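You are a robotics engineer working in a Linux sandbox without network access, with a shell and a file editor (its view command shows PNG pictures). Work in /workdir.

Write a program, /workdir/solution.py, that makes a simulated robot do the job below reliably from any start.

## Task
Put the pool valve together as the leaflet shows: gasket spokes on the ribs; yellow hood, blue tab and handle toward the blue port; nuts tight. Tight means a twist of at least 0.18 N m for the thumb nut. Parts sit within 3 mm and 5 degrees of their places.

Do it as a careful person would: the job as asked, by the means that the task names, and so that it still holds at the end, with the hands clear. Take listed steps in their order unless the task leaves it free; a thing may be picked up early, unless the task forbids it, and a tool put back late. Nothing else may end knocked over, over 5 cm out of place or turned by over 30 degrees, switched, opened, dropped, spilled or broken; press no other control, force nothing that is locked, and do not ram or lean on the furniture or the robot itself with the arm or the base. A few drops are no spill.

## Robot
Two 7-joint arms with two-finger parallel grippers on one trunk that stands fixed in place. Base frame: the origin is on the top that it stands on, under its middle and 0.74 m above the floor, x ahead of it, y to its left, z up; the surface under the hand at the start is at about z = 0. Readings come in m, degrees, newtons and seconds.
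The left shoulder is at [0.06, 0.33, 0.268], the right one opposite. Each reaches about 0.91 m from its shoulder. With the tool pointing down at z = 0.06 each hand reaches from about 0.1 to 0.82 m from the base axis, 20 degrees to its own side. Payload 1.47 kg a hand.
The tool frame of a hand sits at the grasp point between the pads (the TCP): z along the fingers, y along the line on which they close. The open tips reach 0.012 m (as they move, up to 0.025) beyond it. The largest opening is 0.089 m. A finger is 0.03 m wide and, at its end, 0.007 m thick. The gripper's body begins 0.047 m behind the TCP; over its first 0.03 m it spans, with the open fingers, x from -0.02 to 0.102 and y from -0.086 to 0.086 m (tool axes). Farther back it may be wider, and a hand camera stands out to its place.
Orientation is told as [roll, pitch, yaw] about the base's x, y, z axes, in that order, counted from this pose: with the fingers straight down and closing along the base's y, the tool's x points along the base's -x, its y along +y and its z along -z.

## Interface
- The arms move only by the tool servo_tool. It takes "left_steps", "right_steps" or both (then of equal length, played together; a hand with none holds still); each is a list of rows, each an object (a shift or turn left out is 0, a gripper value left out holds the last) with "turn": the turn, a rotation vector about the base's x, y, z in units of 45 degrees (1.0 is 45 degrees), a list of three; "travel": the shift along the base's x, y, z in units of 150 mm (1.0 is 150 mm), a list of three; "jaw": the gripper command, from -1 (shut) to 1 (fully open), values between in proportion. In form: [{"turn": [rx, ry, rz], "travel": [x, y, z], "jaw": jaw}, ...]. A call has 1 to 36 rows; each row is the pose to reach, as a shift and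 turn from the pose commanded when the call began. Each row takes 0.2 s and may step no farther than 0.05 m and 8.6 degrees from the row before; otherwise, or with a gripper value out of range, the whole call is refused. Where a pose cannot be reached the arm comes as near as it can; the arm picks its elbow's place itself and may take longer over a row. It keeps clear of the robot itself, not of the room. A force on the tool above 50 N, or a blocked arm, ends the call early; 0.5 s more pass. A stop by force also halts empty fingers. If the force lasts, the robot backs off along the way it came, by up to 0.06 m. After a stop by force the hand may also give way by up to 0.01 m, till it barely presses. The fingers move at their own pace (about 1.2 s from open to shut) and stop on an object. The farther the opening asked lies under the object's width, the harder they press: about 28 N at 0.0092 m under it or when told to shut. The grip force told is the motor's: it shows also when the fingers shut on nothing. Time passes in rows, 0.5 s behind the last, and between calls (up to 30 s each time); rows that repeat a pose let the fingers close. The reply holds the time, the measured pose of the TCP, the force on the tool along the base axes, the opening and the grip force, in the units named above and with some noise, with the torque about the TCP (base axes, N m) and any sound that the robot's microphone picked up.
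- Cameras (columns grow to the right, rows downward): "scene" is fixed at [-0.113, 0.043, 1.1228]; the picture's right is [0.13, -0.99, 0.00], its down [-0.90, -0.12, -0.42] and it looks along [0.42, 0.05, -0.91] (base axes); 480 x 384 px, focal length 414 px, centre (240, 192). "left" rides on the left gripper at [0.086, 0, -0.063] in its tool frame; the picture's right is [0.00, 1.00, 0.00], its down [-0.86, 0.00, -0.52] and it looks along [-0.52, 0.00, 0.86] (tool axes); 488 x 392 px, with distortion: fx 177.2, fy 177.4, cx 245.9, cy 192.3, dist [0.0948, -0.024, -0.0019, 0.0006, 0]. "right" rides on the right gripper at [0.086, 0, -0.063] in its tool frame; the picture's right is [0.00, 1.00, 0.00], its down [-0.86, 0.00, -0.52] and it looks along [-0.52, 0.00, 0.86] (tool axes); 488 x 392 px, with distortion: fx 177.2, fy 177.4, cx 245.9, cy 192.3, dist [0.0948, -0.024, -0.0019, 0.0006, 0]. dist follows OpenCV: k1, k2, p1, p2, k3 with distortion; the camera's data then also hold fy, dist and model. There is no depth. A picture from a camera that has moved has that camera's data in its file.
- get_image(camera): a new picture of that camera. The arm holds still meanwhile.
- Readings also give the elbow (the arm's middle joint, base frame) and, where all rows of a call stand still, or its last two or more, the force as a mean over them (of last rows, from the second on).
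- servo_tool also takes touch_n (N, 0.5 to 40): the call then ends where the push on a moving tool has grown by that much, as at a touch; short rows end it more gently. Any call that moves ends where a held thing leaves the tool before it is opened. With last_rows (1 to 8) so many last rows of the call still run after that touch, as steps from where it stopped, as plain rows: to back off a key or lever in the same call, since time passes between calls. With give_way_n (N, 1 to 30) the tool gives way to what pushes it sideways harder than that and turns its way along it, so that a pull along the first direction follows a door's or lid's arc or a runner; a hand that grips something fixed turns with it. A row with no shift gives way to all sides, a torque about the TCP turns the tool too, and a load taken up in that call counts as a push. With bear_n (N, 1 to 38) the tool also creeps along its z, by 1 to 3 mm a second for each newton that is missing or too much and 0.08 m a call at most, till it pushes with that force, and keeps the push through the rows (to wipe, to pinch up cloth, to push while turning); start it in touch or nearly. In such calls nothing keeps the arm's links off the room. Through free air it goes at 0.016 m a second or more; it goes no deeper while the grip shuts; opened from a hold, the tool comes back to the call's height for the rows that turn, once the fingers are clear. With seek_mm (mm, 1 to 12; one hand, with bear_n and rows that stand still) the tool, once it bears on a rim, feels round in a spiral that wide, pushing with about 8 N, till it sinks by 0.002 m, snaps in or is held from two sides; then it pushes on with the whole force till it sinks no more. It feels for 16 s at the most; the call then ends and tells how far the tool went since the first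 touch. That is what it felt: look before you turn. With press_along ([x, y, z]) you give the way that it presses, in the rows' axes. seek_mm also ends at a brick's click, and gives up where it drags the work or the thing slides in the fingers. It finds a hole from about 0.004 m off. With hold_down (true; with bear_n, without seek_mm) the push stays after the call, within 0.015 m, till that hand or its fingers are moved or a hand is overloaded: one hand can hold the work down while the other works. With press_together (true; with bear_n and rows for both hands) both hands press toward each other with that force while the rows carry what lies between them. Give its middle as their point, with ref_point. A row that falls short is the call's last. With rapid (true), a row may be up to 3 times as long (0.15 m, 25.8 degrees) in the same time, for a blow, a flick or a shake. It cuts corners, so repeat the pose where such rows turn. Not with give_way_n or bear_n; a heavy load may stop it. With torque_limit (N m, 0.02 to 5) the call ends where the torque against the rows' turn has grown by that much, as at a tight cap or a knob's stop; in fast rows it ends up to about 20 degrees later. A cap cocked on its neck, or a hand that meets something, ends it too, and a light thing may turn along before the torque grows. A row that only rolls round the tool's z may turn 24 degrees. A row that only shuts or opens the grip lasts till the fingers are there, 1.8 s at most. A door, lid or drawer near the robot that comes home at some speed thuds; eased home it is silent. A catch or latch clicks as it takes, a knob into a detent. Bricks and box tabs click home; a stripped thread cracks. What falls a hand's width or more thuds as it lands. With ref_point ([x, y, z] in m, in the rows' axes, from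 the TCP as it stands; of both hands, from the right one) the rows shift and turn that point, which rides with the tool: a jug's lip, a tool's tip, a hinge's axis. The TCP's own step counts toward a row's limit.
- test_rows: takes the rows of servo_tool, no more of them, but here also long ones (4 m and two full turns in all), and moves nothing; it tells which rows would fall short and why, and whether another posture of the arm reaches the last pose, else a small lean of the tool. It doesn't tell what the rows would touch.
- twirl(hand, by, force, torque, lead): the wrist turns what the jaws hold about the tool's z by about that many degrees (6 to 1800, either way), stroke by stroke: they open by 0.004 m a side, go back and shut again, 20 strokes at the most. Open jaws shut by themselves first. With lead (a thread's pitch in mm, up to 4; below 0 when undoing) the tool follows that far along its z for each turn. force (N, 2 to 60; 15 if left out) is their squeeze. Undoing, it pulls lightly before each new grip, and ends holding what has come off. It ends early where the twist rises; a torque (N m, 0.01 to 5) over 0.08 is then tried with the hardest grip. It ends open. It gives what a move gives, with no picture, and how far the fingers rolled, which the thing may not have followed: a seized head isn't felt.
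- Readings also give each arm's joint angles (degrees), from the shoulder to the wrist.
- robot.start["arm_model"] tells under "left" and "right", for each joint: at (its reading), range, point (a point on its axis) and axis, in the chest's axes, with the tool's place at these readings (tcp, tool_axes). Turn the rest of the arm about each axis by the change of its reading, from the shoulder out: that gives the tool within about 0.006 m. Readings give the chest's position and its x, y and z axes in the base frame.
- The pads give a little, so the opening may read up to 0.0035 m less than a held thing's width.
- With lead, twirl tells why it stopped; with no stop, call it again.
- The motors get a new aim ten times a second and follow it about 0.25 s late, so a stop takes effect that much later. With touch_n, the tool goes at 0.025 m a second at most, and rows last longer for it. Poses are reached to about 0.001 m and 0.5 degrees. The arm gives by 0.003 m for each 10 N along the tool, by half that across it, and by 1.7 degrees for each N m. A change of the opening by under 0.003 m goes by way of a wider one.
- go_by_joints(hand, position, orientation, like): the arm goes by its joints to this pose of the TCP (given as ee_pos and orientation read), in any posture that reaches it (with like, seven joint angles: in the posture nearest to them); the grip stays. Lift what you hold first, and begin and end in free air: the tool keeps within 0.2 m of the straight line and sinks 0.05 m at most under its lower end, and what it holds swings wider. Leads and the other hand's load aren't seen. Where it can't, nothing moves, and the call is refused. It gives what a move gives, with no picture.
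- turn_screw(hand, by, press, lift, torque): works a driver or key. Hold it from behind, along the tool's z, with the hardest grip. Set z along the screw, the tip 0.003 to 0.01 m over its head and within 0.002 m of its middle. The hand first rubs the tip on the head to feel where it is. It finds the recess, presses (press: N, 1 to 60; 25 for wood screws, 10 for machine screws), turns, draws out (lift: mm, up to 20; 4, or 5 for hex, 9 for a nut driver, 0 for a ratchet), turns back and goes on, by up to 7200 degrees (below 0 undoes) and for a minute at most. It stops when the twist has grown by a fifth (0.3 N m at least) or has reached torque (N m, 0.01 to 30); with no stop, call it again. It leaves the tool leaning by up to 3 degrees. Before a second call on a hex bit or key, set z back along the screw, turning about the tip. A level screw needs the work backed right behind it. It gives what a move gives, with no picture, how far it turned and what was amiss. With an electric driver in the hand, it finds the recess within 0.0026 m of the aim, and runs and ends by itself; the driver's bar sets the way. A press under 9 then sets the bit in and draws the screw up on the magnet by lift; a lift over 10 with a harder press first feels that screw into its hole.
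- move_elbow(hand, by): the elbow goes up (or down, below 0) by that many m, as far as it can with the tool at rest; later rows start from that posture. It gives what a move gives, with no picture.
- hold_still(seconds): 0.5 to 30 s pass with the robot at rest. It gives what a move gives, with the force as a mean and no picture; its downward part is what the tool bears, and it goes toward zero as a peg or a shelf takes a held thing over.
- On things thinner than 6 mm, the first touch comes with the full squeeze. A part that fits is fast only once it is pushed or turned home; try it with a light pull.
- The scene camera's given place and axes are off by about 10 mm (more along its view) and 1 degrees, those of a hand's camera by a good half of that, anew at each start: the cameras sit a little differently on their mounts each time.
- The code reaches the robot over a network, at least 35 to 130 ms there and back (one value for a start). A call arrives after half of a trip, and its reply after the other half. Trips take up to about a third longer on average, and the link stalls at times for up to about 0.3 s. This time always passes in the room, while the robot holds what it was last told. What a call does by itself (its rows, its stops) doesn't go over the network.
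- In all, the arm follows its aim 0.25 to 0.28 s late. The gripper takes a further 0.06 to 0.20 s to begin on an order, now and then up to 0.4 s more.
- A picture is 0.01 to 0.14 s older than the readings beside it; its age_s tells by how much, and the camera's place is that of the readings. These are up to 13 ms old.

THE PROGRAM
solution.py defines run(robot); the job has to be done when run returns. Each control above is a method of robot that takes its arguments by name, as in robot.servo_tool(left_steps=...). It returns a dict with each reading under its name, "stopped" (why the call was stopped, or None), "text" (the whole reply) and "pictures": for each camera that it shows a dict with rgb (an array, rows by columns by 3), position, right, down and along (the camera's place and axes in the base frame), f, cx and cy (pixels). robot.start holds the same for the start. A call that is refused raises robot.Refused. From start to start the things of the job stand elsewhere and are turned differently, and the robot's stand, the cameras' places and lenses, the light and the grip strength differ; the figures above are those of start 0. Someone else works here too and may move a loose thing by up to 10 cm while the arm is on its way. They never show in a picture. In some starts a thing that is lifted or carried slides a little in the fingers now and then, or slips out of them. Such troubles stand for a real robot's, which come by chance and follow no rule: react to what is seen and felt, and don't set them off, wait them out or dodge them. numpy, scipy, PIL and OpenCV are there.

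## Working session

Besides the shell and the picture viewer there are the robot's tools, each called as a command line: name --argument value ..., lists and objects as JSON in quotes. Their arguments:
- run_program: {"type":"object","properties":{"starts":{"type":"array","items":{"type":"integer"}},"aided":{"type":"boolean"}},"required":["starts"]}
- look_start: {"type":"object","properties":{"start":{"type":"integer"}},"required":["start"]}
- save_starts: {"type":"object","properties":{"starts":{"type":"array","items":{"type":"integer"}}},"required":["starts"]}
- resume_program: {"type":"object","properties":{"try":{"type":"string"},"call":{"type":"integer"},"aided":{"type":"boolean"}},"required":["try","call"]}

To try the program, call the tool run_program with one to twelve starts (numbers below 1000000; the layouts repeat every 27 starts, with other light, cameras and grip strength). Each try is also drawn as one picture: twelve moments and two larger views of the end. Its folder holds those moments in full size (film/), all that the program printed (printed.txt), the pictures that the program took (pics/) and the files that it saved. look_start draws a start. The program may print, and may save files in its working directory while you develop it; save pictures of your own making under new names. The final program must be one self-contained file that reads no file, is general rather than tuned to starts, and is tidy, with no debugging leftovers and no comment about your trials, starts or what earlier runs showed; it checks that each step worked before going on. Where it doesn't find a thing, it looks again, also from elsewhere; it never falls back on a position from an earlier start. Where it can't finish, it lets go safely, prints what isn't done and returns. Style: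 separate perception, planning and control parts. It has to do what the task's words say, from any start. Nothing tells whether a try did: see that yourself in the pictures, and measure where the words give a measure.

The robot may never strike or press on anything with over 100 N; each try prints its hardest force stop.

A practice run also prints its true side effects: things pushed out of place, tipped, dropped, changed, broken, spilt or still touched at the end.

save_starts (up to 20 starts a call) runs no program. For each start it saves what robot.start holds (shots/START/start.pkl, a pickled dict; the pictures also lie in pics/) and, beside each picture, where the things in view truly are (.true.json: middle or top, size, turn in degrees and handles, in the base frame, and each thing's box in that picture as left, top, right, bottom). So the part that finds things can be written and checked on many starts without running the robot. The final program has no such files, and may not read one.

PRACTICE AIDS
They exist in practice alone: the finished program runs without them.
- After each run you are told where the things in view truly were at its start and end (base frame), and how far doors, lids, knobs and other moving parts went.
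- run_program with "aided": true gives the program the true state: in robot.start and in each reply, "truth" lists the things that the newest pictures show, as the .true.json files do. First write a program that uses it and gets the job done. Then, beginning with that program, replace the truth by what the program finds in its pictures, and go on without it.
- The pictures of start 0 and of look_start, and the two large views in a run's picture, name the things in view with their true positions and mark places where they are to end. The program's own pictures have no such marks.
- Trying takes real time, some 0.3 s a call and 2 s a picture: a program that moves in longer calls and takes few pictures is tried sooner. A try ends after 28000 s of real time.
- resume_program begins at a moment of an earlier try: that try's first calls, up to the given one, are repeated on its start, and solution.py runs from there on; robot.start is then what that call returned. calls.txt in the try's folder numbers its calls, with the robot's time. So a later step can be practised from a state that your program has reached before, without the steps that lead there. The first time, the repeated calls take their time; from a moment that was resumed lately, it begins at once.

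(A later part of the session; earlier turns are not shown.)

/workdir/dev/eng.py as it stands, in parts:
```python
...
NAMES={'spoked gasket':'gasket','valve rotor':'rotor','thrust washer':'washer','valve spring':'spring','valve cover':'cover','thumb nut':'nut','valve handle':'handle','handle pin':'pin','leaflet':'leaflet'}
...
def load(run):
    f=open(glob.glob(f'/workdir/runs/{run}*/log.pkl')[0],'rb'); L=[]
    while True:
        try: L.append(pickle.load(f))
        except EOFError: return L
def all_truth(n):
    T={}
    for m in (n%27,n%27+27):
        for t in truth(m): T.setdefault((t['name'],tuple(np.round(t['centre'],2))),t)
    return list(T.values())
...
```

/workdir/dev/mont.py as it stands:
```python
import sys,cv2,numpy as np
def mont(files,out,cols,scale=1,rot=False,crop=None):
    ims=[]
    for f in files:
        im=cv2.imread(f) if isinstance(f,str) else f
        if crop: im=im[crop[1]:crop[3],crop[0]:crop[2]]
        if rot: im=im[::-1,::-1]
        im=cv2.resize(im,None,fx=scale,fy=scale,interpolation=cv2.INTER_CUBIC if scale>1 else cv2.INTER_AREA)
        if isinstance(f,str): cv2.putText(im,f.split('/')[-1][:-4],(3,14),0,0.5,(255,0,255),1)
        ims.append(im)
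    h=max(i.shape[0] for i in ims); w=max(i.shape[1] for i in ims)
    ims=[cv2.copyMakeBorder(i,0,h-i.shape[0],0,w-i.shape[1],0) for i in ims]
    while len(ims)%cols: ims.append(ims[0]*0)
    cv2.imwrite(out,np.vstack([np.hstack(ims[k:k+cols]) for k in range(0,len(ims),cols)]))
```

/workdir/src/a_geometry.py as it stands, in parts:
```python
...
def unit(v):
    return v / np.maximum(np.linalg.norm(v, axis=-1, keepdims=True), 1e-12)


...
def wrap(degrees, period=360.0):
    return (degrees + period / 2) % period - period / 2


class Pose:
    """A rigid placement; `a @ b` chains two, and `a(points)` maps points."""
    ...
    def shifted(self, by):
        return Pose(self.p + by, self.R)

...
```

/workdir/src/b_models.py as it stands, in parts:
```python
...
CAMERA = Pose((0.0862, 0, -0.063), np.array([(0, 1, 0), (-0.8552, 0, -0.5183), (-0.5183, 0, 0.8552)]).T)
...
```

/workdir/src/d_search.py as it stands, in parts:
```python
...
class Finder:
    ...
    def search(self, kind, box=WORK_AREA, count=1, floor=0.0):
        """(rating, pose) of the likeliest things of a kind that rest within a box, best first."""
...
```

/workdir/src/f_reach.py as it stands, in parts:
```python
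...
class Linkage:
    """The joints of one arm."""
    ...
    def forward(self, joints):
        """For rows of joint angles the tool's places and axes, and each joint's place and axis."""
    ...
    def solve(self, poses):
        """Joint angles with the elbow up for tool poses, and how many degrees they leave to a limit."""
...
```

```bash
cd /workdir; cat > dev/t31.py <<'EOF'
from eng import *
import collections
out,Lj,Rj,Lt,Rt,model=pickle.load(open('/workdir/runs/021_start0/probe.pkl','rb'))
chest=Pose((0,0,0.268))
LK,RK=Linkage(model['left'],chest),Linkage(model['right'],chest)
print(Rj,RK.forward(Rj[None])[2][0].round(3).tolist())
C=collections.Counter(); D=[]
for k,way,text in out:
    m=re.search(r'row ([\d, ]+) \(row (\d+): (.*?); short by ([\d.]+) m and ([\d.]+) deg',text)
    if not m: C[k,text[:40]]+=1; continue
    last=int(m[2])==len(way)
    C[k,m[3],last]+=1
    if last:
        far,near=Pose(*way[-2]),Pose(*way[-1]); at=near.shifted(unit(far.p-near.p)*float(m[4]))
        D.append((k,m[3],at,float(m[5])))
for c in sorted(C.items(),key=str): print(c)
def segd(a,b,c,d):
    t=np.linspace(0,1,41)[:,None]; return np.linalg.norm((a+t*(b-a))[:,None]-(c+t*(d-c)),axis=2).min()
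rp=RK.forward(Rj[None])[2][0]
for k,why,at,dg in sorted(D,key=lambda d:(d[0],d[1],round(d[2].p[2],2))):
    if 'meet' not in why: continue
    c=[RK.shoulder,np.array([-0.03,0,0]),LK.shoulder][k]
    j,room=LK.solve([at]); pts=LK.forward(j)[2][0]
    f=lambda p: '%3.0f@%3.0f'%(1e3*np.linalg.norm((p-c)[:2]),1e3*p[2])
    o=at.p-c
    print(k,why[19:],'dir %4.0f'%np.degrees(np.arctan2(o[1],o[0])),'tcp',f(at.p),'cam',f((at@CAMERA).p),'body',f(at((0,0,-0.1))),'flange',f(pts[6]),'wrist',f(pts[5]),'tilt %.0f'%at.tilt,'relyaw %.0f'%wrap(at.yaw-np.degrees(np.arctan2(o[1],o[0]))),dg, 'j4 %.0f'%j[0,3])
pickle.dump([(k,w,a.p,a.R,d) for k,w,a,d in D],open('/tmp/D.pkl','wb'))
EOF
cd dev; OPENBLAS_NUM_THREADS=1 python3 t31.py | head -190
```

```text
[-45.4 -51.1   0.3 146.3   0.3  79.8  -0.1] [[0.06, -0.33, 0.268], [0.06, -0.33, 0.268], [-0.1, -0.168, 0.452], [-0.077, -0.191, 0.493], [0.169, -0.438, 0.539], [0.169, -0.438, 0.539], [0.228, -0.497, 0.449]]
((0, "the arm would meet the robot's body", False), 33)
((0, "the arm would meet the robot's body", True), 7)
((0, 'joint 2, 7 at its end (1 is at the shoulder)', False), 1)
((0, 'joint 7 at its end (1 is at the shoulder)', False), 16)
((0, 'the arm would meet the other arm', True), 54)
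((1, "the arm would meet the robot's body", False), 9)
((1, "the arm would meet the robot's body", True), 36)
((1, 'every row is in reach'), 3)
((1, 'joint 2, 4 at its end (1 is at the shoulder)', False), 1)
((1, 'joint 4, 7 at its end (1 is at the shoulder)', False), 1)
((1, 'joint 5 at its end (1 is at the shoulder)', True), 1)
((1, 'the arm would meet the other arm', False), 3)
((1, 'the arm would meet the other arm', True), 2)
((2, "the arm would meet the robot's body", False), 7)
((2, "the arm would meet the robot's body", True), 63)
((2, 'joint 2, 4 at its end (1 is at the shoulder)', True), 10)
((2, 'joint 2, 4, 7 at its end (1 is at the shoulder)', True), 1)
((2, 'joint 2, 7 at its end (1 is at the shoulder)', True), 1)
((2, 'joint 4 at its end (1 is at the shoulder)', True), 12)
((2, 'joint 4, 7 at its end (1 is at the shoulder)', True), 2)
((2, 'joint 7 at its end (1 is at the shoulder)', False), 1)
0 the other arm dir   64 tcp 184@ 20 cam 122@ 83 body 184@120 flange 184@170 wrist 250@267 tilt 180 relyaw -147 0.0 j4 121
0 the other arm dir   36 tcp 177@ 20 cam 262@ 83 body 177@120 flange 177@170 wrist 217@267 tilt 180 relyaw -10 0.0 j4 103
0 the other arm dir   50 tcp 240@ 20 cam 289@109 body 215@114 flange 203@161 wrist 257@263 tilt 160 relyaw -39 0.0 j4 121
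0 the other arm dir   54 tcp 179@ 20 cam 203@109 body 173@114 flange 173@161 wrist 250@254 tilt 160 relyaw -74 0.0 j4 123
0 the other arm dir   56 tcp 181@ 20 cam 124@ 83 body 181@120 flange 181@170 wrist 241@267 tilt 180 relyaw -143 0.0 j4 117
0 the other arm dir   63 tcp 187@ 20 cam 237@ 83 body 187@120 flange 187@170 wrist 252@267 tilt 180 relyaw -65 0.0 j4 122
0 the other arm dir   67 tcp 224@ 20 cam 172@ 50 body 202@114 flange 193@161 wrist 224@278 tilt 160 relyaw -133 0.0 j4 110
0 the other arm dir    9 tcp 163@ 20 cam 246@ 83 body 163@120 flange 163@170 wrist 174@267 tilt 180 relyaw 19 0.0 j4 77
0 the other arm dir   11 tcp 161@ 20 cam 230@ 83 body 161@120 flange 161@170 wrist 175@267 tilt 180 relyaw -45 0.0 j4 79
0 the other arm dir    7 tcp 164@ 20 cam 248@ 83 body 164@120 flange 164@170 wrist 172@267 tilt 180 relyaw -16 0.0 j4 75
0 the other arm dir   71 tcp 234@ 20 cam 278@109 body 212@114 flange 202@161 wrist 258@270 tilt 160 relyaw -46 0.0 j4 126
0 the other arm dir   35 tcp 174@ 20 cam 104@ 83 body 174@120 flange 174@170 wrist 213@267 tilt 180 relyaw -153 0.0 j4 102
0 the other arm dir   13 tcp 161@ 20 cam 208@ 83 body 161@120 flange 161@170 wrist 176@267 tilt 180 relyaw 69 0.0 j4 81
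0 the other arm dir   61 tcp 122@ 90 cam 220@120 body 154@184 flange 171@231 wrist 262@299 tilt 160 relyaw 22 0.0 j4 126
0 the other arm dir   30 tcp 173@ 90 cam 231@153 body 173@190 flange 173@240 wrist 207@337 tilt 180 relyaw -58 0.0 j4 96
0 the other arm dir   62 tcp 167@ 90 cam 164@179 body 178@184 flange 186@231 wrist 277@312 tilt 160 relyaw -103 0.0 j4 129
0 the other arm dir   72 tcp 188@ 90 cam 240@153 body 188@190 flange 188@240 wrist 259@337 tilt 180 relyaw -63 0.0 j4 124
0 the other arm dir   43 tcp 261@ 90 cam 320@179 body 227@184 flange 210@231 wrist 229@339 tilt 160 relyaw 1 0.0 j4 105
0 the other arm dir   81 tcp 199@ 90 cam 254@153 body 199@190 flange 199@240 wrist 274@337 tilt 180 relyaw -59 0.0 j4 129
0 the other arm dir    6 tcp 151@ 90 cam 218@153 body 151@190 flange 151@240 wrist 160@337 tilt 180 relyaw -49 0.0 j4 72
0 the other arm dir   31 tcp 144@ 90 cam 132@179 body 161@184 flange 171@231 wrist 245@296 tilt 160 relyaw -114 0.0 j4 117
0 the other arm dir   88 tcp 206@ 90 cam 231@153 body 206@190 flange 206@240 wrist 282@337 tilt 180 relyaw -84 0.0 j4 131
0 the other arm dir   19 tcp 163@ 90 cam 233@153 body 163@190 flange 163@240 wrist 185@337 tilt 180 relyaw 43 0.0 j4 85
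0 the other arm dir   81 tcp 199@ 90 cam 213@179 body 199@184 flange 201@231 wrist 272@331 tilt 160 relyaw -85 0.0 j4 129
0 the other arm dir   48 tcp 146@ 90 cam 211@120 body 164@184 flange 174@231 wrist 268@298 tilt 160 relyaw 65 0.0 j4 125
0 the other arm dir   83 tcp 202@ 90 cam 167@153 body 202@190 flange 202@240 wrist 277@337 tilt 180 relyaw -126 0.0 j4 130
0 the other arm dir   36 tcp 136@ 90 cam 201@120 body 153@184 flange 164@231 wrist 192@342 tilt 160 relyaw -66 0.0 j4 77
0 the other arm dir   75 tcp 187@ 90 cam 202@120 body 186@184 flange 188@231 wrist 239@341 tilt 160 relyaw -97 0.0 j4 113
0 the other arm dir   70 tcp 188@ 90 cam 146@153 body 188@190 flange 188@240 wrist 258@337 tilt 180 relyaw -132 0.0 j4 123
0 the other arm dir   67 tcp 188@ 90 cam 168@153 body 188@190 flange 188@240 wrist 256@337 tilt 180 relyaw -117 0.0 j4 122
0 the other arm dir    2 tcp 136@ 90 cam 114@179 body 158@184 flange 170@231 wrist 201@309 tilt 160 relyaw -124 0.0 j4 91
0 the other arm dir   69 tcp 216@200 cam 205@263 body 216@300 flange 216@350 wrist 284@447 tilt 180 relyaw -109 0.0 j4 121
0 the other arm dir   59 tcp 213@200 cam 189@263 body 213@300 flange 213@350 wrist 273@447 tilt 180 relyaw -118 0.0 j4 116
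0 the other arm dir   89 tcp 258@200 cam 157@230 body 224@294 flange 207@341 wrist 246@458 tilt 160 relyaw 173 0.0 j4 114
0 the other arm dir   34 tcp 219@200 cam 142@263 body 219@300 flange 219@350 wrist 250@447 tilt 180 relyaw -160 0.0 j4 95
0 the other arm dir   80 tcp 255@200 cam 169@263 body 255@300 flange 255@350 wrist 329@447 tilt 180 relyaw -177 0.0 j4 132
0 the other arm dir   40 tcp 205@200 cam 138@263 body 205@300 flange 205@350 wrist 246@447 tilt 180 relyaw -149 0.0 j4 101
0 the other arm dir   58 tcp 217@200 cam 169@230 body 197@294 flange 188@341 wrist 212@458 tilt 160 relyaw -130 0.0 j4 91
0 the other arm dir   41 tcp 164@200 cam 249@230 body 190@294 flange 204@341 wrist 278@409 tilt 160 relyaw 43 0.0 j4 119
0 the other arm dir   76 tcp 233@200 cam 258@289 body 224@294 flange 222@341 wrist 293@440 tilt 160 relyaw -71 0.0 j4 126
0 the other arm dir   34 tcp 217@200 cam 252@289 body 202@294 flange 196@341 wrist 256@421 tilt 160 relyaw -60 0.0 j4 112
0 the other arm dir   29 tcp 151@200 cam 254@230 body 185@294 flange 202@341 wrist 248@431 tilt 160 relyaw 2 0.0 j4 93
0 the other arm dir   41 tcp 212@200 cam 261@230 body 224@294 flange 232@341 wrist 307@406 tilt 160 relyaw 73 0.0 j4 124
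0 the other arm dir   82 tcp 205@200 cam 190@289 body 220@294 flange 230@341 wrist 318@427 tilt 160 relyaw -113 0.0 j4 132
0 the other arm dir   65 tcp 237@200 cam 161@230 body 209@294 flange 196@341 wrist 224@458 tilt 160 relyaw -147 0.0 j4 101
0 the other arm dir   67 tcp 208@200 cam 293@263 body 208@300 flange 208@350 wrist 275@447 tilt 180 relyaw 10 0.0 j4 118
0 the other arm dir   58 tcp 263@200 cam 164@230 body 230@294 flange 213@341 wrist 236@455 tilt 160 relyaw -168 0.0 j4 104
0 the other arm dir   58 tcp 241@200 cam 297@289 body 209@294 flange 194@341 wrist 235@447 tilt 160 relyaw -21 0.0 j4 110
0 the other arm dir   18 tcp 169@200 cam 227@263 body 169@300 flange 169@350 wrist 189@447 tilt 180 relyaw -58 0.0 j4 76
0 the other arm dir   46 tcp 219@200 cam 265@289 body 196@294 flange 185@341 wrist 240@434 tilt 160 relyaw -43 0.0 j4 111
0 the other arm dir   32 tcp 222@200 cam 259@263 body 222@300 flange 222@350 wrist 250@447 tilt 180 relyaw 75 0.0 j4 94
0 the other arm dir   42 tcp 195@200 cam 280@263 body 195@300 flange 195@350 wrist 239@447 tilt 180 relyaw -11 0.0 j4 101
0 the other arm dir   72 tcp 179@200 cam 278@230 body 212@294 flange 228@341 wrist 312@421 tilt 160 relyaw -19 0.0 j4 128
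0 the other arm dir   15 tcp 141@200 cam 241@230 body 174@294 flange 191@341 wrist 228@430 tilt 160 relyaw 17 0.0 j4 83
0 the robot's body dir   82 tcp 205@ 20 cam 223@ 83 body 205@120 flange 205@170 wrist 280@267 tilt 180 relyaw -89 0.0 j4 131
0 the robot's body dir    4 tcp 157@ 20 cam 203@ 50 body 167@114 flange 174@161 wrist 207@230 tilt 160 relyaw 79 0.0 j4 97
0 the robot's body dir    3 tcp 168@ 20 cam 206@ 83 body 168@120 flange 168@170 wrist 170@267 tilt 180 relyaw 76 0.0 j4 69
0 the robot's body dir   70 tcp 124@ 20 cam  83@109 body 153@114 flange 168@161 wrist 271@228 tilt 160 relyaw -144 0.0 j4 129
0 the robot's body dir   12 tcp 130@ 90 cam 212@120 body 155@184 flange 168@231 wrist 210@308 tilt 160 relyaw 49 0.0 j4 99
0 the robot's body dir   90 tcp 319@ 90 cam 370@153 body 319@190 flange 319@240 wrist 395@337 tilt 180 relyaw -60 0.0 j4 154
0 the robot's body dir   79 tcp 229@200 cam 284@263 body 229@300 flange 229@350 wrist 303@447 tilt 180 relyaw -58 0.0 j4 127
1 the other arm dir  -32 tcp 201@ 90 cam 286@120 body 228@184 flange 242@231 wrist 215@348 tilt 160 relyaw -42 0.0 j4 112
1 the other arm dir  -33 tcp 301@200 cam 332@289 body 288@294 flange 282@341 wrist 219@444 tilt 160 relyaw 64 0.0 j4 102
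1 the robot's body dir   -3 tcp 150@ 20 cam 133@ 50 body 136@114 flange 132@161 wrist 199@238 tilt 160 relyaw 120 0.0 j4 166
1 the robot's body dir   48 tcp 139@ 20 cam 166@109 body 133@114 flange 133@161 wrist 154@277 tilt 160 relyaw 73 0.0 j4 162
1 the robot's body dir   39 tcp 107@ 20 cam 193@ 83 body 107@120 flange 107@170 wrist 167@267 tilt 180 relyaw 8 0.0 j4 171
1 the robot's body dir    3 tcp 143@ 20 cam 144@109 body 153@114 flange 166@161 wrist 181@235 tilt 160 relyaw -101 0.0 j4 170
1 the robot's body dir   -2 tcp 150@ 20 cam 180@ 83 body 150@120 flange 150@170 wrist 153@267 tilt 180 relyaw -85 0.0 j4 155
1 the robot's body dir  -42 tcp 133@ 20 cam 190@ 83 body 133@120 flange 133@170 wrist  98@267 tilt 180 relyaw 61 0.0 j4 140
1 the robot's body dir  -10 tcp 138@ 20 cam 192@ 83 body 138@120 flange 138@170 wrist 136@267 tilt 180 relyaw -64 0.0 j4 152
1 the robot's body dir    6 tcp 126@ 20 cam 210@ 50 body 152@114 flange 166@161 wrist 160@276 tilt 160 relyaw -46 0.0 j4 146
1 the robot's body dir   26 tcp 112@ 20 cam 197@ 83 body 112@120 flange 112@170 wrist 159@267 tilt 180 relyaw 15 0.0 j4 167
1 the robot's body dir   22 tcp 123@ 20 cam 178@109 body  94@114 flange  81@161 wrist 135@269 tilt 160 relyaw -27 0.0 j4 164
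1 the robot's body dir  -35 tcp 133@ 20 cam 178@ 83 body 133@120 flange 133@170 wrist 106@267 tilt 180 relyaw -73 0.0 j4 142
1 the robot's body dir    1 tcp 139@ 20 cam 130@109 body 155@114 flange 165@161 wrist 125@260 tilt 160 relyaw -111 0.0 j4 159
1 the robot's body dir    8 tcp 115@ 90 cam 100@179 body 135@184 flange 147@231 wrist 192@305 tilt 160 relyaw -119 0.0 j4 173
1 the robot's body dir  -39 tcp  83@ 90 cam 166@153 body  83@190 flange  83@240 wrist  73@337 tilt 180 relyaw 22 0.0 j4 146
1 the robot's body dir  -27 tcp 114@ 90 cam 115@120 body 103@184 flange 102@231 wrist 141@296 tilt 160 relyaw 116 0.0 j4 163
1 the robot's body dir  -10 tcp 122@ 90 cam 129@179 body 131@184 flange 138@231 wrist 160@305 tilt 160 relyaw -97 0.0 j4 166
1 the robot's body dir  -33 tcp 114@ 90 cam 187@120 body 134@184 flange 146@231 wrist 131@326 tilt 160 relyaw 61 0.0 j4 149
1 the robot's body dir   12 tcp 105@ 90 cam 193@120 body 132@184 flange 147@231 wrist 154@343 tilt 160 relyaw -43 0.0 j4 149
1 the robot's body dir    2 tcp  89@ 90 cam 174@153 body  89@190 flange  89@240 wrist 119@337 tilt 180 relyaw -15 0.0 j4 157
1 the robot's body dir  -13 tcp 102@ 90 cam 192@120 body 130@184 flange 145@231 wrist 149@327 tilt 160 relyaw 40 0.0 j4 156
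1 the robot's body dir   44 tcp 118@ 90 cam 153@153 body 118@190 flange 118@240 wrist 180@337 tilt 180 relyaw -84 0.0 j4 171
1 the robot's body dir   11 tcp 108@ 90 cam  96@153 body 108@190 flange 108@240 wrist 140@337 tilt 180 relyaw -122 0.0 j4 160
1 the robot's body dir  -14 tcp 104@ 90 cam 193@120 body 132@184 flange 146@231 wrist 149@327 tilt 160 relyaw 42 0.0 j4 155
1 the robot's body dir    9 tcp 119@ 90 cam 172@153 body 119@190 flange 119@240 wrist 146@337 tilt 180 relyaw -67 0.0 j4 159
1 the robot's body dir    5 tcp  88@ 90 cam 181@120 body 117@184 flange 133@231 wrist 164@320 tilt 160 relyaw 36 0.0 j4 166
1 the robot's body dir  -12 tcp 101@ 90 cam 153@179 body  76@184 flange  66@231 wrist  51@341 tilt 160 relyaw 35 0.0 j4 143
1 the robot's body dir   15 tcp 118@ 90 cam 117@179 body 131@184 flange 141@231 wrist 212@296 tilt 160 relyaw -106 0.0 j4 178
1 the robot's body dir   -6 tcp 126@ 90 cam 141@120 body 122@184 flange 124@231 wrist 179@296 tilt 160 relyaw 105 0.0 j4 170
1 the robot's body dir   28 tcp 119@ 90 cam 145@153 body 119@190 flange 119@240 wrist 166@337 tilt 180 relyaw 91 0.0 j4 166
1 the robot's body dir   35 tcp  95@200 cam 138@263 body  95@300 flange  95@350 wrist 154@447 tilt 180 relyaw 81 0.0 j4 155
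1 the robot's body dir   34 tcp  73@200 cam 153@230 body  95@294 flange 109@341 wrist 208@407 tilt 160 relyaw 59 0.0 j4 169
1 the robot's body dir   17 tcp  90@200 cam 138@263 body  90@300 flange  90@350 wrist 135@447 tilt 180 relyaw 77 0.0 j4 151
1 the robot's body dir  -27 tcp  93@200 cam 129@230 body  95@294 flange 100@341 wrist 146@409 tilt 160 relyaw 97 0.0 j4 156
1 the robot's body dir    1 tcp  80@200 cam  92@263 body  80@300 flange  80@350 wrist 113@447 tilt 180 relyaw 113 0.0 j4 147
1 the robot's body dir  -14 tcp  78@200 cam 154@230 body  98@294 flange 111@341 wrist 158@418 tilt 160 relyaw 64 0.0 j4 156
1 the robot's body dir   10 tcp 106@200 cam 165@289 body  72@294 flange  55@341 wrist  93@443 tilt 160 relyaw -5 0.0 j4 147
2 the robot's body dir  -29 tcp 138@ 20 cam 200@ 50 body 154@114 flange 188@180 wrist 132@290 tilt 160 relyaw -68 0.0 j4 181
2 the robot's body dir  -37 tcp 205@ 20 cam 122@ 83 body 205@120 flange 212@175 wrist 134@270 tilt 180 relyaw 167 0.0 j4 181
2 the robot's body dir  -57 tcp 207@ 20 cam 124@ 83 body 207@120 flange 211@173 wrist 134@269 tilt 180 relyaw 167 0.0 j4 181
2 the robot's body dir    5 tcp 194@ 20 cam 143@ 83 body 194@120 flange 215@187 wrist 133@280 tilt 180 relyaw 138 0.0 j4 181
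2 the robot's body dir   41 tcp 102@ 20 cam 199@ 50 body 134@114 flange 179@187 wrist 130@300 tilt 160 relyaw 26 0.0 j4 181
2 the robot's body dir  -61 tcp 215@ 20 cam 135@ 50 body 186@114 flange 107@353 wrist  13@401 tilt 160 relyaw 151 0.0 j4 181
2 the robot's body dir   71 tcp 157@ 20 cam 169@109 body 160@114 flange 200@195 wrist 131@297 tilt 160 relyaw -89 0.0 j4 181
2 the robot's body dir   -6 tcp 206@ 20 cam 121@ 83 body 206@120 flange 211@173 wrist 134@269 tilt 180 relyaw 172 0.0 j4 181
2 the robot's body dir   82 tcp 120@ 20 cam 194@ 50 body 141@114 flange 186@192 wrist 130@301 tilt 160 relyaw 59 0.0 j4 181
2 the robot's body dir   61 tcp 166@ 20 cam 182@109 body 166@114 flange 201@190 wrist 132@292 tilt 160 relyaw -84 0.0 j4 181
2 the robot's body dir  -11 tcp 183@ 20 cam 166@ 83 body 183@120 flange 217@204 wrist 132@293 tilt 180 relyaw 115 0.0 j4 181
2 the robot's body dir   56 tcp 192@ 20 cam 244@109 body 164@114 flange  62@251 wrist 116@335 tilt 160 relyaw -32 0.0 j4 181
2 the robot's body dir   89 tcp 190@ 20 cam 105@ 83 body 190@120 flange 216@193 wrist 133@284 tilt 180 relyaw 172 0.0 j4 181
2 the robot's body dir   61 tcp 131@ 90 cam 196@120 body 148@184 flange 160@233 wrist 110@345 tilt 160 relyaw -66 0.0 j4 181
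2 the robot's body dir  -27 tcp 183@ 90 cam 101@153 body 183@190 flange 188@249 wrist 110@344 tilt 180 relyaw 167 0.0 j4 181
2 the robot's body dir  -66 tcp 128@ 90 cam 217@120 body 156@184 flange 171@231 wrist 128@346 tilt 160 relyaw 40 0.0 j4 178
2 the robot's body dir  -14 tcp 159@ 90 cam 182@153 body 159@190 flange 171@281 wrist  86@371 tilt 180 relyaw 90 0.0 j4 181
2 the robot's body dir   61 tcp 192@ 90 cam 114@153 body 192@190 flange 192@240 wrist 116@337 tilt 180 relyaw 161 0.0 j4 181
2 the robot's body dir   30 tcp 154@ 90 cam 196@153 body 154@190 flange 165@288 wrist  79@376 tilt 180 relyaw 74 0.0 j4 181
2 the robot's body dir  104 tcp 139@ 90 cam 140@179 body 150@184 flange 164@243 wrist 106@350 tilt 160 relyaw 102 0.0 j4 181
2 the robot's body dir    4 tcp 140@ 90 cam 204@120 body 157@184 flange 167@231 wrist 117@342 tilt 160 relyaw -67 0.0 j4 180
2 the robot's body dir   73 tcp 119@ 90 cam  83@179 body 147@184 flange 161@231 wrist 119@346 tilt 160 relyaw 139 0.0 j4 179
2 the robot's body dir  -19 tcp 147@ 90 cam  96@179 body 179@184 flange 195@231 wrist 155@347 tilt 160 relyaw -156 0.0 j4 173
2 the robot's body dir   98 tcp 156@ 90 cam  90@153 body 156@190 flange 167@285 wrist  82@374 tilt 180 relyaw -151 0.0 j4 181
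2 the robot's body dir  -30 tcp 238@ 90 cam 161@153 body 238@190 flange 238@240 wrist 162@337 tilt 180 relyaw -158 0.0 j4 173
2 the robot's body dir   62 tcp 184@ 90 cam 123@153 body 184@190 flange 189@248 wrist 111@344 tilt 180 relyaw 145 0.0 j4 181
2 the robot's body dir  -25 tcp 131@ 90 cam 212@120 body 155@184 flange 169@231 wrist 124@345 tilt 160 relyaw 50 0.0 j4 179
2 the robot's body dir  -48 tcp 154@ 90 cam 182@153 body 154@190 flange 165@288 wrist  79@376 tilt 180 relyaw -86 0.0 j4 181
2 the robot's body dir   92 tcp 122@ 90 cam  99@179 body 145@184 flange 158@231 wrist 113@344 tilt 160 relyaw -127 0.0 j4 181
2 the robot's body dir   29 tcp 129@200 cam 195@263 body 129@300 flange 129@350 wrist  53@447 tilt 180 relyaw 51 0.0 j4 171
2 the robot's body dir  -34 tcp 149@200 cam 138@230 body 137@294 flange 134@341 wrist  59@433 tilt 160 relyaw 117 0.0 j4 173
2 the robot's body dir   45 tcp  89@200 cam 189@230 body 122@294 flange 138@341 wrist  99@457 tilt 160 relyaw -20 0.0 j4 166
2 the robot's body dir   89 tcp 159@200 cam  92@263 body 159@300 flange 159@350 wrist  83@447 tilt 180 relyaw 152 0.0 j4 169
2 the robot's body dir  -19 tcp 153@200 cam 187@263 body 153@300 flange 153@350 wrist  77@447 tilt 180 relyaw -81 0.0 j4 169
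2 the robot's body dir   32 tcp  99@200 cam 196@230 body 131@294 flange 147@341 wrist 107@457 tilt 160 relyaw 27 0.0 j4 165
2 the robot's body dir  -73 tcp 160@200 cam 170@230 body 156@294 flange 157@341 wrist  89@439 tilt 160 relyaw 102 0.0 j4 170
2 the robot's body dir   69 tcp 128@200 cam 204@263 body 128@300 flange 128@350 wrist  52@447 tilt 180 relyaw -37 0.0 j4 171
2 the robot's body dir  -73 tcp 168@200 cam 227@289 body 134@294 flange 118@341 wrist  14@407 tilt 160 relyaw 9 0.0 j4 180
2 the robot's body dir  -89 tcp 194@200 cam  96@230 body 161@294 flange 144@341 wrist  41@407 tilt 160 relyaw 168 0.0 j4 179
2 the robot's body dir  -67 tcp 128@200 cam 102@263 body 128@300 flange 128@350 wrist  52@447 tilt 180 relyaw 128 0.0 j4 171
2 the robot's body dir  -19 tcp 128@200 cam  71@289 body 162@294 flange 179@341 wrist 140@458 tilt 160 relyaw 168 0.0 j4 161
2 the robot's body dir  -27 tcp 119@200 cam 203@263 body 119@300 flange 119@350 wrist  43@447 tilt 180 relyaw -18 0.0 j4 171
2 the robot's body dir   80 tcp 146@200 cam 203@263 body 146@300 flange 146@350 wrist  70@447 tilt 180 relyaw 60 0.0 j4 170
2 the robot's body dir  -14 tcp 150@200 cam 187@263 body 150@300 flange 150@350 wrist  74@447 tilt 180 relyaw -79 0.0 j4 169
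2 the robot's body dir  -84 tcp 149@200 cam  94@263 body 149@300 flange 149@350 wrist  73@447 tilt 180 relyaw 144 0.0 j4 170
2 the robot's body dir   25 tcp 149@200 cam 183@263 body 149@300 flange 149@350 wrist  73@447 tilt 180 relyaw 81 0.0 j4 170
2 the robot's body dir   22 tcp 154@200 cam 213@289 body 121@294 flange 105@341 wrist   5@408 tilt 160 relyaw 13 0.0 j4 180
2 the robot's body dir    3 tcp 160@200 cam 149@230 body 149@294 flange 146@341 wrist  70@433 tilt 160 relyaw 115 0.0 j4 172
2 the robot's body dir   98 tcp 128@200 cam 213@263 body 128@300 flange 128@350 wrist  52@447 tilt 180 relyaw 10 0.0 j4 171
2 the robot's body dir  -65 tcp 150@200 cam 150@263 body 150@300 flange 150@350 wrist  74@447 tilt 180 relyaw 107 0.0 j4 169
2 the robot's body dir  -13 tcp 143@200 cam 141@289 body 155@294 flange 164@341 wrist 109@449 tilt 160 relyaw -104 0.0 j4 166
2 the robot's body dir  -53 tcp 171@200 cam 100@263 body 171@300 flange 171@350 wrist  95@447 tilt 180 relyaw 155 0.0 j4 168
2 the robot's body dir   79 tcp 127@200 cam  78@263 body 127@300 flange 127@350 wrist  51@447 tilt 180 relyaw -143 0.0 j4 171
2 the robot's body dir   65 tcp 184@200 cam  99@263 body 184@300 flange 184@350 wrist 108@447 tilt 180 relyaw -174 0.0 j4 167
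2 the robot's body dir   29 tcp 137@200 cam 184@230 body 146@294 flange 154@341 wrist  98@447 tilt 160 relyaw -81 0.0 j4 167
2 the robot's body dir   28 tcp 151@200 cam 109@230 body 130@294 flange 121@341 wrist  37@424 tilt 160 relyaw -134 0.0 j4 176
2 the robot's body dir  -42 tcp 126@200 cam 200@263 body 126@300 flange 126@350 wrist  50@447 tilt 180 relyaw -41 0.0 j4 171
2 the robot's body dir  -16 tcp 154@200 cam 179@263 body 154@300 flange 154@350 wrist  78@447 tilt 180 relyaw -88 0.0 j4 169
2 the robot's body dir   34 tcp 147@200 cam  87@230 body 121@294 flange 110@341 wrist  21@418 tilt 160 relyaw -144 0.0 j4 178
2 the robot's body dir  -54 tcp 152@200 cam 200@289 body 129@294 flange 120@341 wrist  33@422 tilt 160 relyaw 43 0.0 j4 176
2 the robot's body dir  -87 tcp 116@200 cam 190@263 body 116@300 flange 116@350 wrist  40@447 tilt 180 relyaw 40 0.0 j4 171
2 the robot's body dir  -40 tcp 184@200 cam 100@230 body 154@294 flange 139@341 wrist  39@411 tilt 160 relyaw 156 0.0 j4 178
2 the robot's body dir   23 tcp 115@200 cam  85@289 body 141@294 flange 155@341 wrist 112@455 tilt 160 relyaw -134 0.0 j4 165
```

```bash
cd /workdir; cat > dev/t32.py <<'EOF'
from eng import *
out,Lj,Rj,Lt,Rt,model=pickle.load(open('/workdir/runs/021_start0/probe.pkl','rb'))
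chest=Pose((0,0,0.268))
LK,RK=Linkage(model['left'],chest),Linkage(model['right'],chest)
D=pickle.load(open('/tmp/D.pkl','rb'))
def segd(a,b,c,d):
    t=np.linspace(0,1,61)[:,None]; return np.linalg.norm((a+t*(b-a))[:,None]-(c+t*(d-c)),axis=2).min()
def skel(K,j):
    p,R,pts,ax=K.forward(j[None]); pts=pts[0]; t=Pose(p[0],R[0])
    return {'base':(pts[0]*(1,1,0),pts[0]),'upper':(pts[1],pts[3]),'fore':(pts[3],pts[5]),'wrist':(pts[5],pts[6]),'hand':(pts[6],t((0,0,-0.06))),'cam':((t@CAMERA).p,(t@CAMERA).p)}
SR=skel(RK,Rj)
rows=[]
for k,why,p,R,dg in D:
    if 'other' not in why: continue
    j,room=LK.solve([Pose(p,R)]); SL=skel(LK,j[0])
    d=sorted((round(1e3*segd(*u,*v)),a+'-'+b) for a,u in SL.items() for b,v in SR.items())
    rows.append((d[0][1],d[:5],round(p[2],2)))
for r in sorted(rows): print(r[2],r[1])
EOF
cd dev; OPENBLAS_NUM_THREADS=1 python3 t32.py
```

```text
0.02 [(104, 'cam-base'), (174, 'hand-base'), (174, 'wrist-base'), (196, 'wrist-upper'), (200, 'hand-upper')]
0.09 [(114, 'cam-base'), (145, 'cam-upper'), (148, 'hand-base'), (170, 'wrist-base'), (173, 'wrist-upper')]
0.02 [(122, 'cam-base'), (184, 'hand-base'), (184, 'wrist-base'), (209, 'hand-upper'), (209, 'wrist-upper')]
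0.02 [(124, 'cam-base'), (181, 'hand-base'), (181, 'wrist-base'), (206, 'hand-upper'), (206, 'wrist-upper')]
0.09 [(132, 'cam-base'), (153, 'hand-base'), (159, 'cam-upper'), (171, 'wrist-base'), (175, 'hand-upper')]
0.2 [(138, 'cam-base'), (139, 'cam-upper'), (205, 'hand-base'), (205, 'hand-upper'), (214, 'wrist-upper')]
0.2 [(142, 'cam-base'), (142, 'cam-upper'), (219, 'hand-base'), (219, 'hand-upper'), (231, 'wrist-upper')]
0.09 [(146, 'cam-base'), (186, 'cam-upper'), (188, 'hand-base'), (188, 'hand-upper'), (188, 'wrist-base')]
0.2 [(161, 'cam-base'), (166, 'cam-upper'), (192, 'hand-upper'), (192, 'wrist-upper'), (209, 'hand-base')]
0.2 [(164, 'cam-base'), (169, 'cam-upper'), (210, 'hand-upper'), (210, 'wrist-upper'), (225, 'hand-base')]
0.09 [(164, 'cam-base'), (173, 'hand-base'), (186, 'hand-upper'), (186, 'wrist-base'), (186, 'wrist-upper')]
0.09 [(167, 'cam-base'), (194, 'hand-upper'), (194, 'wrist-upper'), (202, 'cam-upper'), (202, 'hand-base')]
0.09 [(168, 'cam-base'), (188, 'hand-base'), (188, 'hand-upper'), (188, 'wrist-base'), (188, 'wrist-upper')]
0.09 [(168, 'cam-base'), (200, 'hand-base'), (200, 'wrist-base'), (203, 'hand-upper'), (203, 'wrist-upper')]
0.2 [(169, 'cam-base'), (174, 'cam-upper'), (193, 'hand-upper'), (193, 'wrist-upper'), (198, 'hand-base')]
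0.02 [(172, 'cam-base'), (193, 'hand-base'), (193, 'wrist-base'), (214, 'wrist-upper'), (218, 'fore-upper')]
0.2 [(189, 'cam-base'), (189, 'cam-upper'), (206, 'hand-upper'), (206, 'wrist-upper'), (213, 'hand-base')]
0.2 [(154, 'cam-upper'), (157, 'cam-base'), (158, 'hand-upper'), (158, 'wrist-upper'), (169, 'fore-upper')]
0.2 [(159, 'cam-upper'), (169, 'cam-base'), (216, 'hand-upper'), (216, 'wrist-upper'), (251, 'wrist-fore')]
0.09 [(141, 'hand-base'), (171, 'wrist-base'), (173, 'hand-upper'), (174, 'wrist-upper'), (220, 'cam-base')]
0.09 [(146, 'hand-base'), (164, 'wrist-base'), (168, 'hand-upper'), (168, 'wrist-upper'), (201, 'cam-base')]
0.09 [(156, 'hand-base'), (174, 'wrist-base'), (178, 'hand-upper'), (178, 'wrist-upper'), (211, 'cam-base')]
0.2 [(161, 'hand-base'), (161, 'hand-upper'), (204, 'wrist-base'), (204, 'wrist-upper'), (237, 'hand-hand')]
0.02 [(161, 'hand-base'), (161, 'wrist-base'), (170, 'wrist-upper'), (175, 'fore-base'), (175, 'fore-upper')]
0.02 [(161, 'hand-base'), (161, 'wrist-base'), (171, 'wrist-upper'), (176, 'fore-base'), (176, 'fore-upper')]
0.09 [(163, 'hand-base'), (163, 'wrist-base'), (165, 'hand-upper'), (165, 'wrist-upper'), (192, 'fore-upper')]
0.2 [(169, 'hand-base'), (169, 'hand-upper'), (187, 'wrist-upper'), (188, 'wrist-base'), (201, 'cam-hand')]
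0.2 [(172, 'hand-base'), (172, 'hand-upper'), (214, 'wrist-upper'), (215, 'wrist-base'), (254, 'cam-base')]
0.09 [(173, 'hand-base'), (173, 'wrist-base'), (175, 'hand-upper'), (175, 'wrist-upper'), (207, 'fore-upper')]
0.02 [(173, 'hand-base'), (173, 'wrist-base'), (203, 'cam-base'), (203, 'hand-upper'), (203, 'wrist-upper')]
0.02 [(177, 'hand-base'), (177, 'wrist-base'), (199, 'wrist-upper'), (202, 'hand-upper'), (215, 'fore-upper')]
0.2 [(180, 'hand-base'), (180, 'hand-upper'), (205, 'wrist-upper'), (217, 'wrist-base'), (249, 'cam-base')]
0.09 [(186, 'hand-base'), (188, 'wrist-base'), (191, 'hand-upper'), (191, 'wrist-upper'), (202, 'cam-base')]
0.02 [(187, 'hand-base'), (187, 'wrist-base'), (211, 'hand-upper'), (211, 'wrist-upper'), (237, 'cam-base')]
0.2 [(195, 'hand-base'), (195, 'hand-upper'), (204, 'wrist-upper'), (211, 'wrist-base'), (239, 'wrist-fore')]
0.02 [(202, 'hand-base'), (202, 'wrist-base'), (229, 'hand-upper'), (229, 'wrist-upper'), (232, 'fore-upper')]
0.02 [(203, 'hand-base'), (203, 'wrist-base'), (229, 'wrist-upper'), (230, 'hand-upper'), (248, 'fore-upper')]
0.09 [(210, 'hand-base'), (210, 'wrist-base'), (213, 'hand-upper'), (213, 'wrist-upper'), (224, 'fore-upper')]
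0.2 [(219, 'hand-base'), (219, 'hand-upper'), (230, 'wrist-upper'), (243, 'wrist-base'), (261, 'cam-base')]
0.2 [(222, 'hand-base'), (222, 'hand-upper'), (235, 'wrist-upper'), (237, 'wrist-base'), (258, 'cam-upper')]
0.2 [(171, 'hand-upper'), (171, 'wrist-upper'), (182, 'cam-upper'), (191, 'cam-base'), (209, 'wrist-fore')]
0.2 [(174, 'hand-upper'), (174, 'wrist-upper'), (204, 'fore-upper'), (204, 'wrist-fore'), (206, 'fore-fore')]
0.2 [(182, 'hand-upper'), (182, 'wrist-upper'), (196, 'hand-base'), (199, 'wrist-base'), (213, 'fore-upper')]
0.2 [(184, 'hand-upper'), (184, 'wrist-upper'), (203, 'fore-upper'), (207, 'hand-base'), (207, 'wrist-base')]
0.09 [(187, 'hand-upper'), (187, 'wrist-upper'), (188, 'hand-base'), (188, 'wrist-base'), (223, 'fore-upper')]
0.2 [(187, 'hand-upper'), (187, 'wrist-upper'), (198, 'hand-base'), (199, 'wrist-base'), (208, 'fore-upper')]
0.09 [(190, 'hand-upper'), (190, 'wrist-upper'), (198, 'hand-base'), (201, 'wrist-base'), (210, 'fore-upper')]
0.2 [(192, 'hand-upper'), (192, 'wrist-upper'), (208, 'hand-base'), (224, 'wrist-base'), (236, 'fore-upper')]
0.09 [(193, 'hand-upper'), (193, 'wrist-upper'), (199, 'hand-base'), (199, 'wrist-base'), (227, 'fore-upper')]
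0.2 [(193, 'hand-upper'), (199, 'hand-base'), (211, 'wrist-upper'), (239, 'wrist-base'), (265, 'fore-upper')]
0.09 [(195, 'hand-upper'), (195, 'wrist-upper'), (206, 'hand-base'), (206, 'wrist-base'), (227, 'fore-upper')]
0.2 [(197, 'hand-upper'), (197, 'wrist-upper'), (205, 'cam-base'), (205, 'cam-upper'), (216, 'hand-base')]
0.2 [(200, 'hand-upper'), (200, 'wrist-upper'), (204, 'hand-base'), (209, 'wrist-base'), (240, 'fore-upper')]
0.09 [(150, 'wrist-base'), (150, 'wrist-upper'), (151, 'hand-base'), (154, 'hand-upper'), (171, 'fore-upper')]
0.02 [(162, 'wrist-base'), (163, 'hand-base'), (170, 'wrist-upper'), (174, 'fore-base'), (174, 'fore-upper')]
0.02 [(163, 'wrist-base'), (164, 'hand-base'), (169, 'wrist-upper'), (172, 'fore-base'), (172, 'fore-upper')]
```

```bash
cd /workdir; for r in 4 10 11; do echo == $r; cut -c1-220 runs/020_start$r/notes.txt | tail -12; done; cat > dev/t33.py <<'EOF'
from eng import *
for n in range(27):
    T=all_truth(n); s=pickle.load(open(f'/workdir/shots/{n}/start.pkl','rb'))
    names=sorted({t['name'] for t in T})
    g=[t for t in T if t['name']=='leaflet']
    near=[]
    for t in T:
        if t['name'] in NAMES and t['name']!='leaflet':
            c=np.array(t['centre'][:2]); d=min(np.linalg.norm(c-(0.06,0.33)),np.linalg.norm(c-(0.06,-0.33))); dp=np.linalg.norm(c)
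            if d<0.2 or dp<0.2: near.append('%s(%.0f,%.0f)b%.0f'%(NAMES[t['name']],*(c*1e3),d*1e3))
    print(n,'leaf',np.round(g[0]['centre'][:2],2) if g else None,'L',np.round(s['left_ee_pos'],2),'R',np.round(s['right_ee_pos'],2),near)
EOF
cd dev; python3 t33.py; cat t14.py; cat t9.py
```

```text
== 4
   4.6 travel right (406.4 -130.0 300.0 y30.0 t175.0) [0.0008 0.2236] [ 24. -20.   5. 126.   2.  68.  -1.] [ 30. -19.   0. 126.   0.  69.   0.] None 
   5.7   picture 3 right 
   5.7 END real 6.567 cpu 0.3445 
== 10
   4.6 travel left (406.4 129.9 300.0 y-30.0 t175.0) [0.0006 0.3078] [ 14. -20.  13. 126.   5.  69.  -4.] [ 30. -19.  -0. 126.  -0.  69.  -0.] None 
   5.8   picture 3 left 
   8.5 travel left (458.5 364.8 300.0 y5.0 t175.0) [0.0008 0.2   ] [ -2. -20.  -2. 126.  -1.  68.   1.] [ -5. -19.  -0. 126.  -0.  69.  -0.] None 
   9.6   picture 6 left 
  12.0 travel left (276.5 454.9 300.0 y30.0 t175.0) [0.0014 0.2828] [-17. -52.  -9. 146.  -8.  81.   8.] [-30. -51.  -0. 146.  -0.  80.  -0.] None 
  12.0 END real 14.27 cpu 0.7087 
== 11
   4.6 travel left (406.5 130.0 300.0 y-30.0 t175.0) [0.0004 0.2   ] [ 24. -20.   5. 126.   2.  69.  -2.] [ 30. -19.  -0. 126.   0.  69.  -0.] None 
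   5.7   picture 3 left 
   5.7 END real 6.389 cpu 0.2948 
0 leaf [0.68 0.05] L [0.53 0.08 0.35] R [ 0.39 -0.25  0.32] []
1 leaf [ 0.69 -0.05] L [0.38 0.09 0.39] R [ 0.34 -0.31  0.39] []
2 leaf [ 0.61 -0.04] L [ 0.39 -0.01  0.37] R [ 0.09 -0.73  0.31] ['rotor(233,416)b193', 'nut(201,-463)b194']
3 leaf [ 0.66 -0.06] L [0.46 0.02 0.38] R [ 0.41 -0.48  0.31] []
4 leaf [0.61 0.25] L [0.34 0.42 0.36] R [0.39 0.02 0.39] ['spring(91,430)b105', 'cover(185,-7)b346', 'nut(144,-192)b162']
5 leaf [0.58 0.19] L [0.39 0.25 0.34] R [ 0.38 -0.09  0.35] ['nut(74,-228)b103', 'nut(223,-338)b163', 'nut(60,-131)b199']
6 leaf [0.67 0.16] L [0.38 0.11 0.35] R [ 0.41 -0.27  0.3 ] ['nut(227,-379)b174']
7 leaf [ 0.69 -0.1 ] L [ 0.39 -0.05  0.29] R [ 0.19 -0.71  0.37] ['washer(99,73)b260', 'handle(193,11)b346']
8 leaf [0.68 0.11] L [0.38 0.1  0.34] R [ 0.41 -0.21  0.28] ['washer(236,308)b177', 'nut(142,-158)b191']
9 leaf [0.64 0.07] L [0.46 0.04 0.34] R [ 0.37 -0.28  0.33] ['nut(176,-36)b316']
10 leaf [ 0.64 -0.04] L [0.46 0.02 0.32] R [ 0.21 -0.7   0.34] ['rotor(91,195)b139', 'spring(185,47)b309']
11 leaf [ 0.63 -0.25] L [ 0.32 -0.03  0.38] R [ 0.32 -0.42  0.37] ['spring(182,-68)b289', 'cover(74,-488)b159', 'nut(190,-362)b134']
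12 leaf [0.69 0.1 ] L [0.39 0.05 0.31] R [ 0.39 -0.25  0.29] ['washer(201,303)b144', 'spring(139,201)b151']
13 leaf [0.68 0.2 ] L [0.36 0.16 0.34] R [ 0.35 -0.17  0.39] []
14 leaf [0.68 0.22] L [0.33 0.22 0.36] R [ 0.37 -0.12  0.39] ['washer(214,267)b166', 'nut(164,-261)b125', 'nut(191,-182)b198']
15 leaf [0.68 0.09] L [0.38 0.09 0.37] R [ 0.42 -0.19  0.3 ] ['nut(166,-329)b106']
16 leaf [0.66 0.11] L [0.38 0.08 0.31] R [ 0.42 -0.3   0.29] ['nut(218,-295)b162']
17 leaf [0.68 0.19] L [0.4  0.24 0.34] R [ 0.38 -0.11  0.37] ['nut(158,-252)b125']
18 leaf [0.67 0.12] L [0.53 0.09 0.36] R [ 0.35 -0.18  0.39] ['nut(150,-101)b246']
19 leaf [0.63 0.14] L [0.38 0.09 0.33] R [ 0.35 -0.18  0.34] ['nut(157,72)b276']
20 leaf [0.63 0.23] L [0.39 0.25 0.29] R [ 0.38 -0.1   0.3 ] ['rotor(227,399)b181', 'washer(238,253)b194']
21 leaf [0.61 0.19] L [0.37 0.14 0.36] R [ 0.38 -0.27  0.35] ['washer(108,118)b217', 'nut(220,-303)b162']
22 leaf [0.69 0.1 ] L [0.38 0.08 0.3 ] R [ 0.39 -0.24  0.32] ['nut(194,-230)b167']
23 leaf [ 0.69 -0.05] L [0.46 0.02 0.38] R [ 0.41 -0.34  0.31] ['handle(98,-159)b175']
24 leaf [0.69 0.14] L [0.35 0.17 0.34] R [ 0.43 -0.18  0.28] ['nut(240,-282)b186']
25 leaf [ 0.66 -0.02] L [ 0.32 -0.02  0.38] R [ 0.09 -0.73  0.37] ['rotor(174,28)b323', 'nut(169,-447)b160', 'nut(158,-373)b107']
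26 leaf [0.68 0.1 ] L [0.37 0.14 0.34] R [ 0.41 -0.21  0.31] ['nut(253,-342)b193']
from t9 import *
F=fake(17); sc=F.scene; th=sc.one('handle'); print(ps(th.pose),th.middle,[ (t.kind.name,(t.middle*1e3).round()) for t in sc.things if np.linalg.norm(t.middle-th.middle)<0.15])
G=grips_for('handle')
for a in F.arms:
    pl=F.place.planner(a,th); print(a.side,pl.pick_costs(th,G).round(1))
    T=[th.pose@g.tool for g in G]; print(hand_clearances(T,0.04,pl.obstacles).round(3)[20:]*1e3); print(a.linkage.solve(T)[1].round()[20:])
from eng import *
import sys
LOUD[0]=False
def fake(n):
    S=pickle.load(open(f'/workdir/shots/{n}/start.pkl','rb'))
    class R: start=S
    F=Fitter(R); sc=F.scene; T=all_truth(n)
    B=json.load(open('/workdir/dev/bodies.json')).get(str(n))
    if not B: return None
    sc.things.append(Thing(KINDS['body'],upright(B[0],B[1],0,-90)))
    wood=np.zeros(table_grid(WORK_AREA,MAP_STEP).shape[:2],bool); G=table_grid(WORK_AREA,MAP_STEP)
    for t in T:
        k=NAMES.get(t['name']); c=np.array(t['centre'])
        if not k:
            loc=(G-c)@rotation(Z,t['yaw']); wood|=(abs(loc[...,0])<t['size'][0]/2)&(abs(loc[...,1])<t['size'][1]/2); continue
        Rm=rotation(Z,t['yaw'])
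        if k=='rotor': Rm=rotation((1,n%3-1,0),t['tilt'])@Rm
        if k=='handle': Rm=Rm@(ON_SIDE if n%2 else ON_SIDE.T) if t['tilt']>60 else Rm@rotation(Y,-t['tilt'])
        if k=='pin': Rm=Rm@ON_SIDE
        if k=='leaflet': Rm=Rm
        sc.things.append(Thing(KINDS[k],Pose(c-Rm@KINDS[k].shape.middle,Rm)))
    tb=sc.table=Table.__new__(Table); lo,hi=B[1]-0.66,B[1]+0.66; tb.span=(max(lo,-0.84),min(hi,0.84))
    tb.sides=ConvexHull([(0,tb.span[0]),(0,tb.span[1]),(0.74,tb.span[0]),(0.74,tb.span[1])]).equations
    tb.rest_distances=tb.clutter_distances=distance_map(wood)
    return F
if __name__=='__main__':
  for n in [int(a) for a in sys.argv[1:]] or range(27):
    F=fake(n)
    if not F: print(n,'no body'); continue
    sc=F.scene; out=[]; t0=time.time()
    for seat in seats_on(sc.one('body').pose):
        L=sc.loose(seat.kind.name)
        if not L: out.append(seat.kind.name[:3]+':?'); continue
        th=min(L,key=lambda t:np.linalg.norm(t.middle-seat.pose.p)); t1=time.time()
        rid=sc.riders(th)
        r=F.place.routes(th,seat); p=r.best_pick({a:0 for a in F.arms})
        if p is None: s='NONE'
        else:
            leg=r.next_leg(*p); tool=th.pose@p[1].tool
            s='%s%s%.0f/%.1f'%(p[0].side[0],'' if leg.seat else 'H' if leg.taken else 'T',180-tool.tilt,leg.cost)
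        out.append('%s:%s%s%s'%(seat.kind.name[:3],s,'+rider' if rid else '','(%.0fs)'%(time.time()-t1) if time.time()-t1>2 else ''))
        th.pose=seat.pose; th.placed=True
    print(n,' '.join(out),flush=True)
```

```bash
cd /workdir; cat dev/bodies.json; cat dev/mont.py; python3 -c "
import cv2,numpy as np
ims=[cv2.imread(f'runs/020_start{n}/film/'+sorted(__import__('os').listdir(f'runs/020_start{n}/film'))[0]) for n in (4,10,11)]
print([i.shape for i in ims]); 
"; ls runs/020_start4 runs/020_start4/film
```

```text
{"0": [0.34, 0.1], "1": [0.34, 0.0], "2": [0.29, 0.0], "3": [0.34, -0.1], "4": [0.29, 0.25], "5": [0.24, 0.2], "6": [0.34, 0.1], "7": [0.34, -0.1], "8": [0.34, 0.1], "9": [0.29, 0.1], "10": [0.29, -0.05], "11": [0.29, -0.25], "12": [0.34, 0.1], "13": [0.34, 0.2], "14": [0.34, 0.2], "15": [0.34, 0.1], "16": [0.34, 0.1], "17": [0.34, 0.2], "18": [0.34, 0.1], "19": [0.29, 0.15000000000000002], "20": [0.34, 0.2], "21": [0.29, 0.15000000000000002], "22": [0.34, 0.1], "23": [0.34, 0.0], "24": [0.34, 0.1], "25": [0.34, 0.0], "26": [0.34, 0.1]}import sys,cv2,numpy as np
def mont(files,out,cols,scale=1,rot=False,crop=None):
    ims=[]
    for f in files:
        im=cv2.imread(f) if isinstance(f,str) else f
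        if crop: im=im[crop[1]:crop[3],crop[0]:crop[2]]
        if rot: im=im[::-1,::-1]
        im=cv2.resize(im,None,fx=scale,fy=scale,interpolation=cv2.INTER_CUBIC if scale>1 else cv2.INTER_AREA)
        if isinstance(f,str): cv2.putText(im,f.split('/')[-1][:-4],(3,14),0,0.5,(255,0,255),1)
        ims.append(im)
    h=max(i.shape[0] for i in ims); w=max(i.shape[1] for i in ims)
    ims=[cv2.copyMakeBorder(i,0,h-i.shape[0],0,w-i.shape[1],0) for i in ims]
    while len(ims)%cols: ims.append(ims[0]*0)
    cv2.imwrite(out,np.vstack([np.hstack(ims[k:k+cols]) for k in range(0,len(ims),cols)]))
[(400, 640, 3), (400, 640, 3), (400, 640, 3)]
runs/020_start4:
calls.txt
film
film.png
log.pkl
notes.txt
pics
printed.txt
solution.py

runs/020_start4/film:
00_0s.png
01_0s.png
02_0s.png
03_6s.png
04_6s.png
05_6s.png
06_6s.png
07_6s.png
08_6s.png
09_6s.png
10_6s.png
11_6s.png
```

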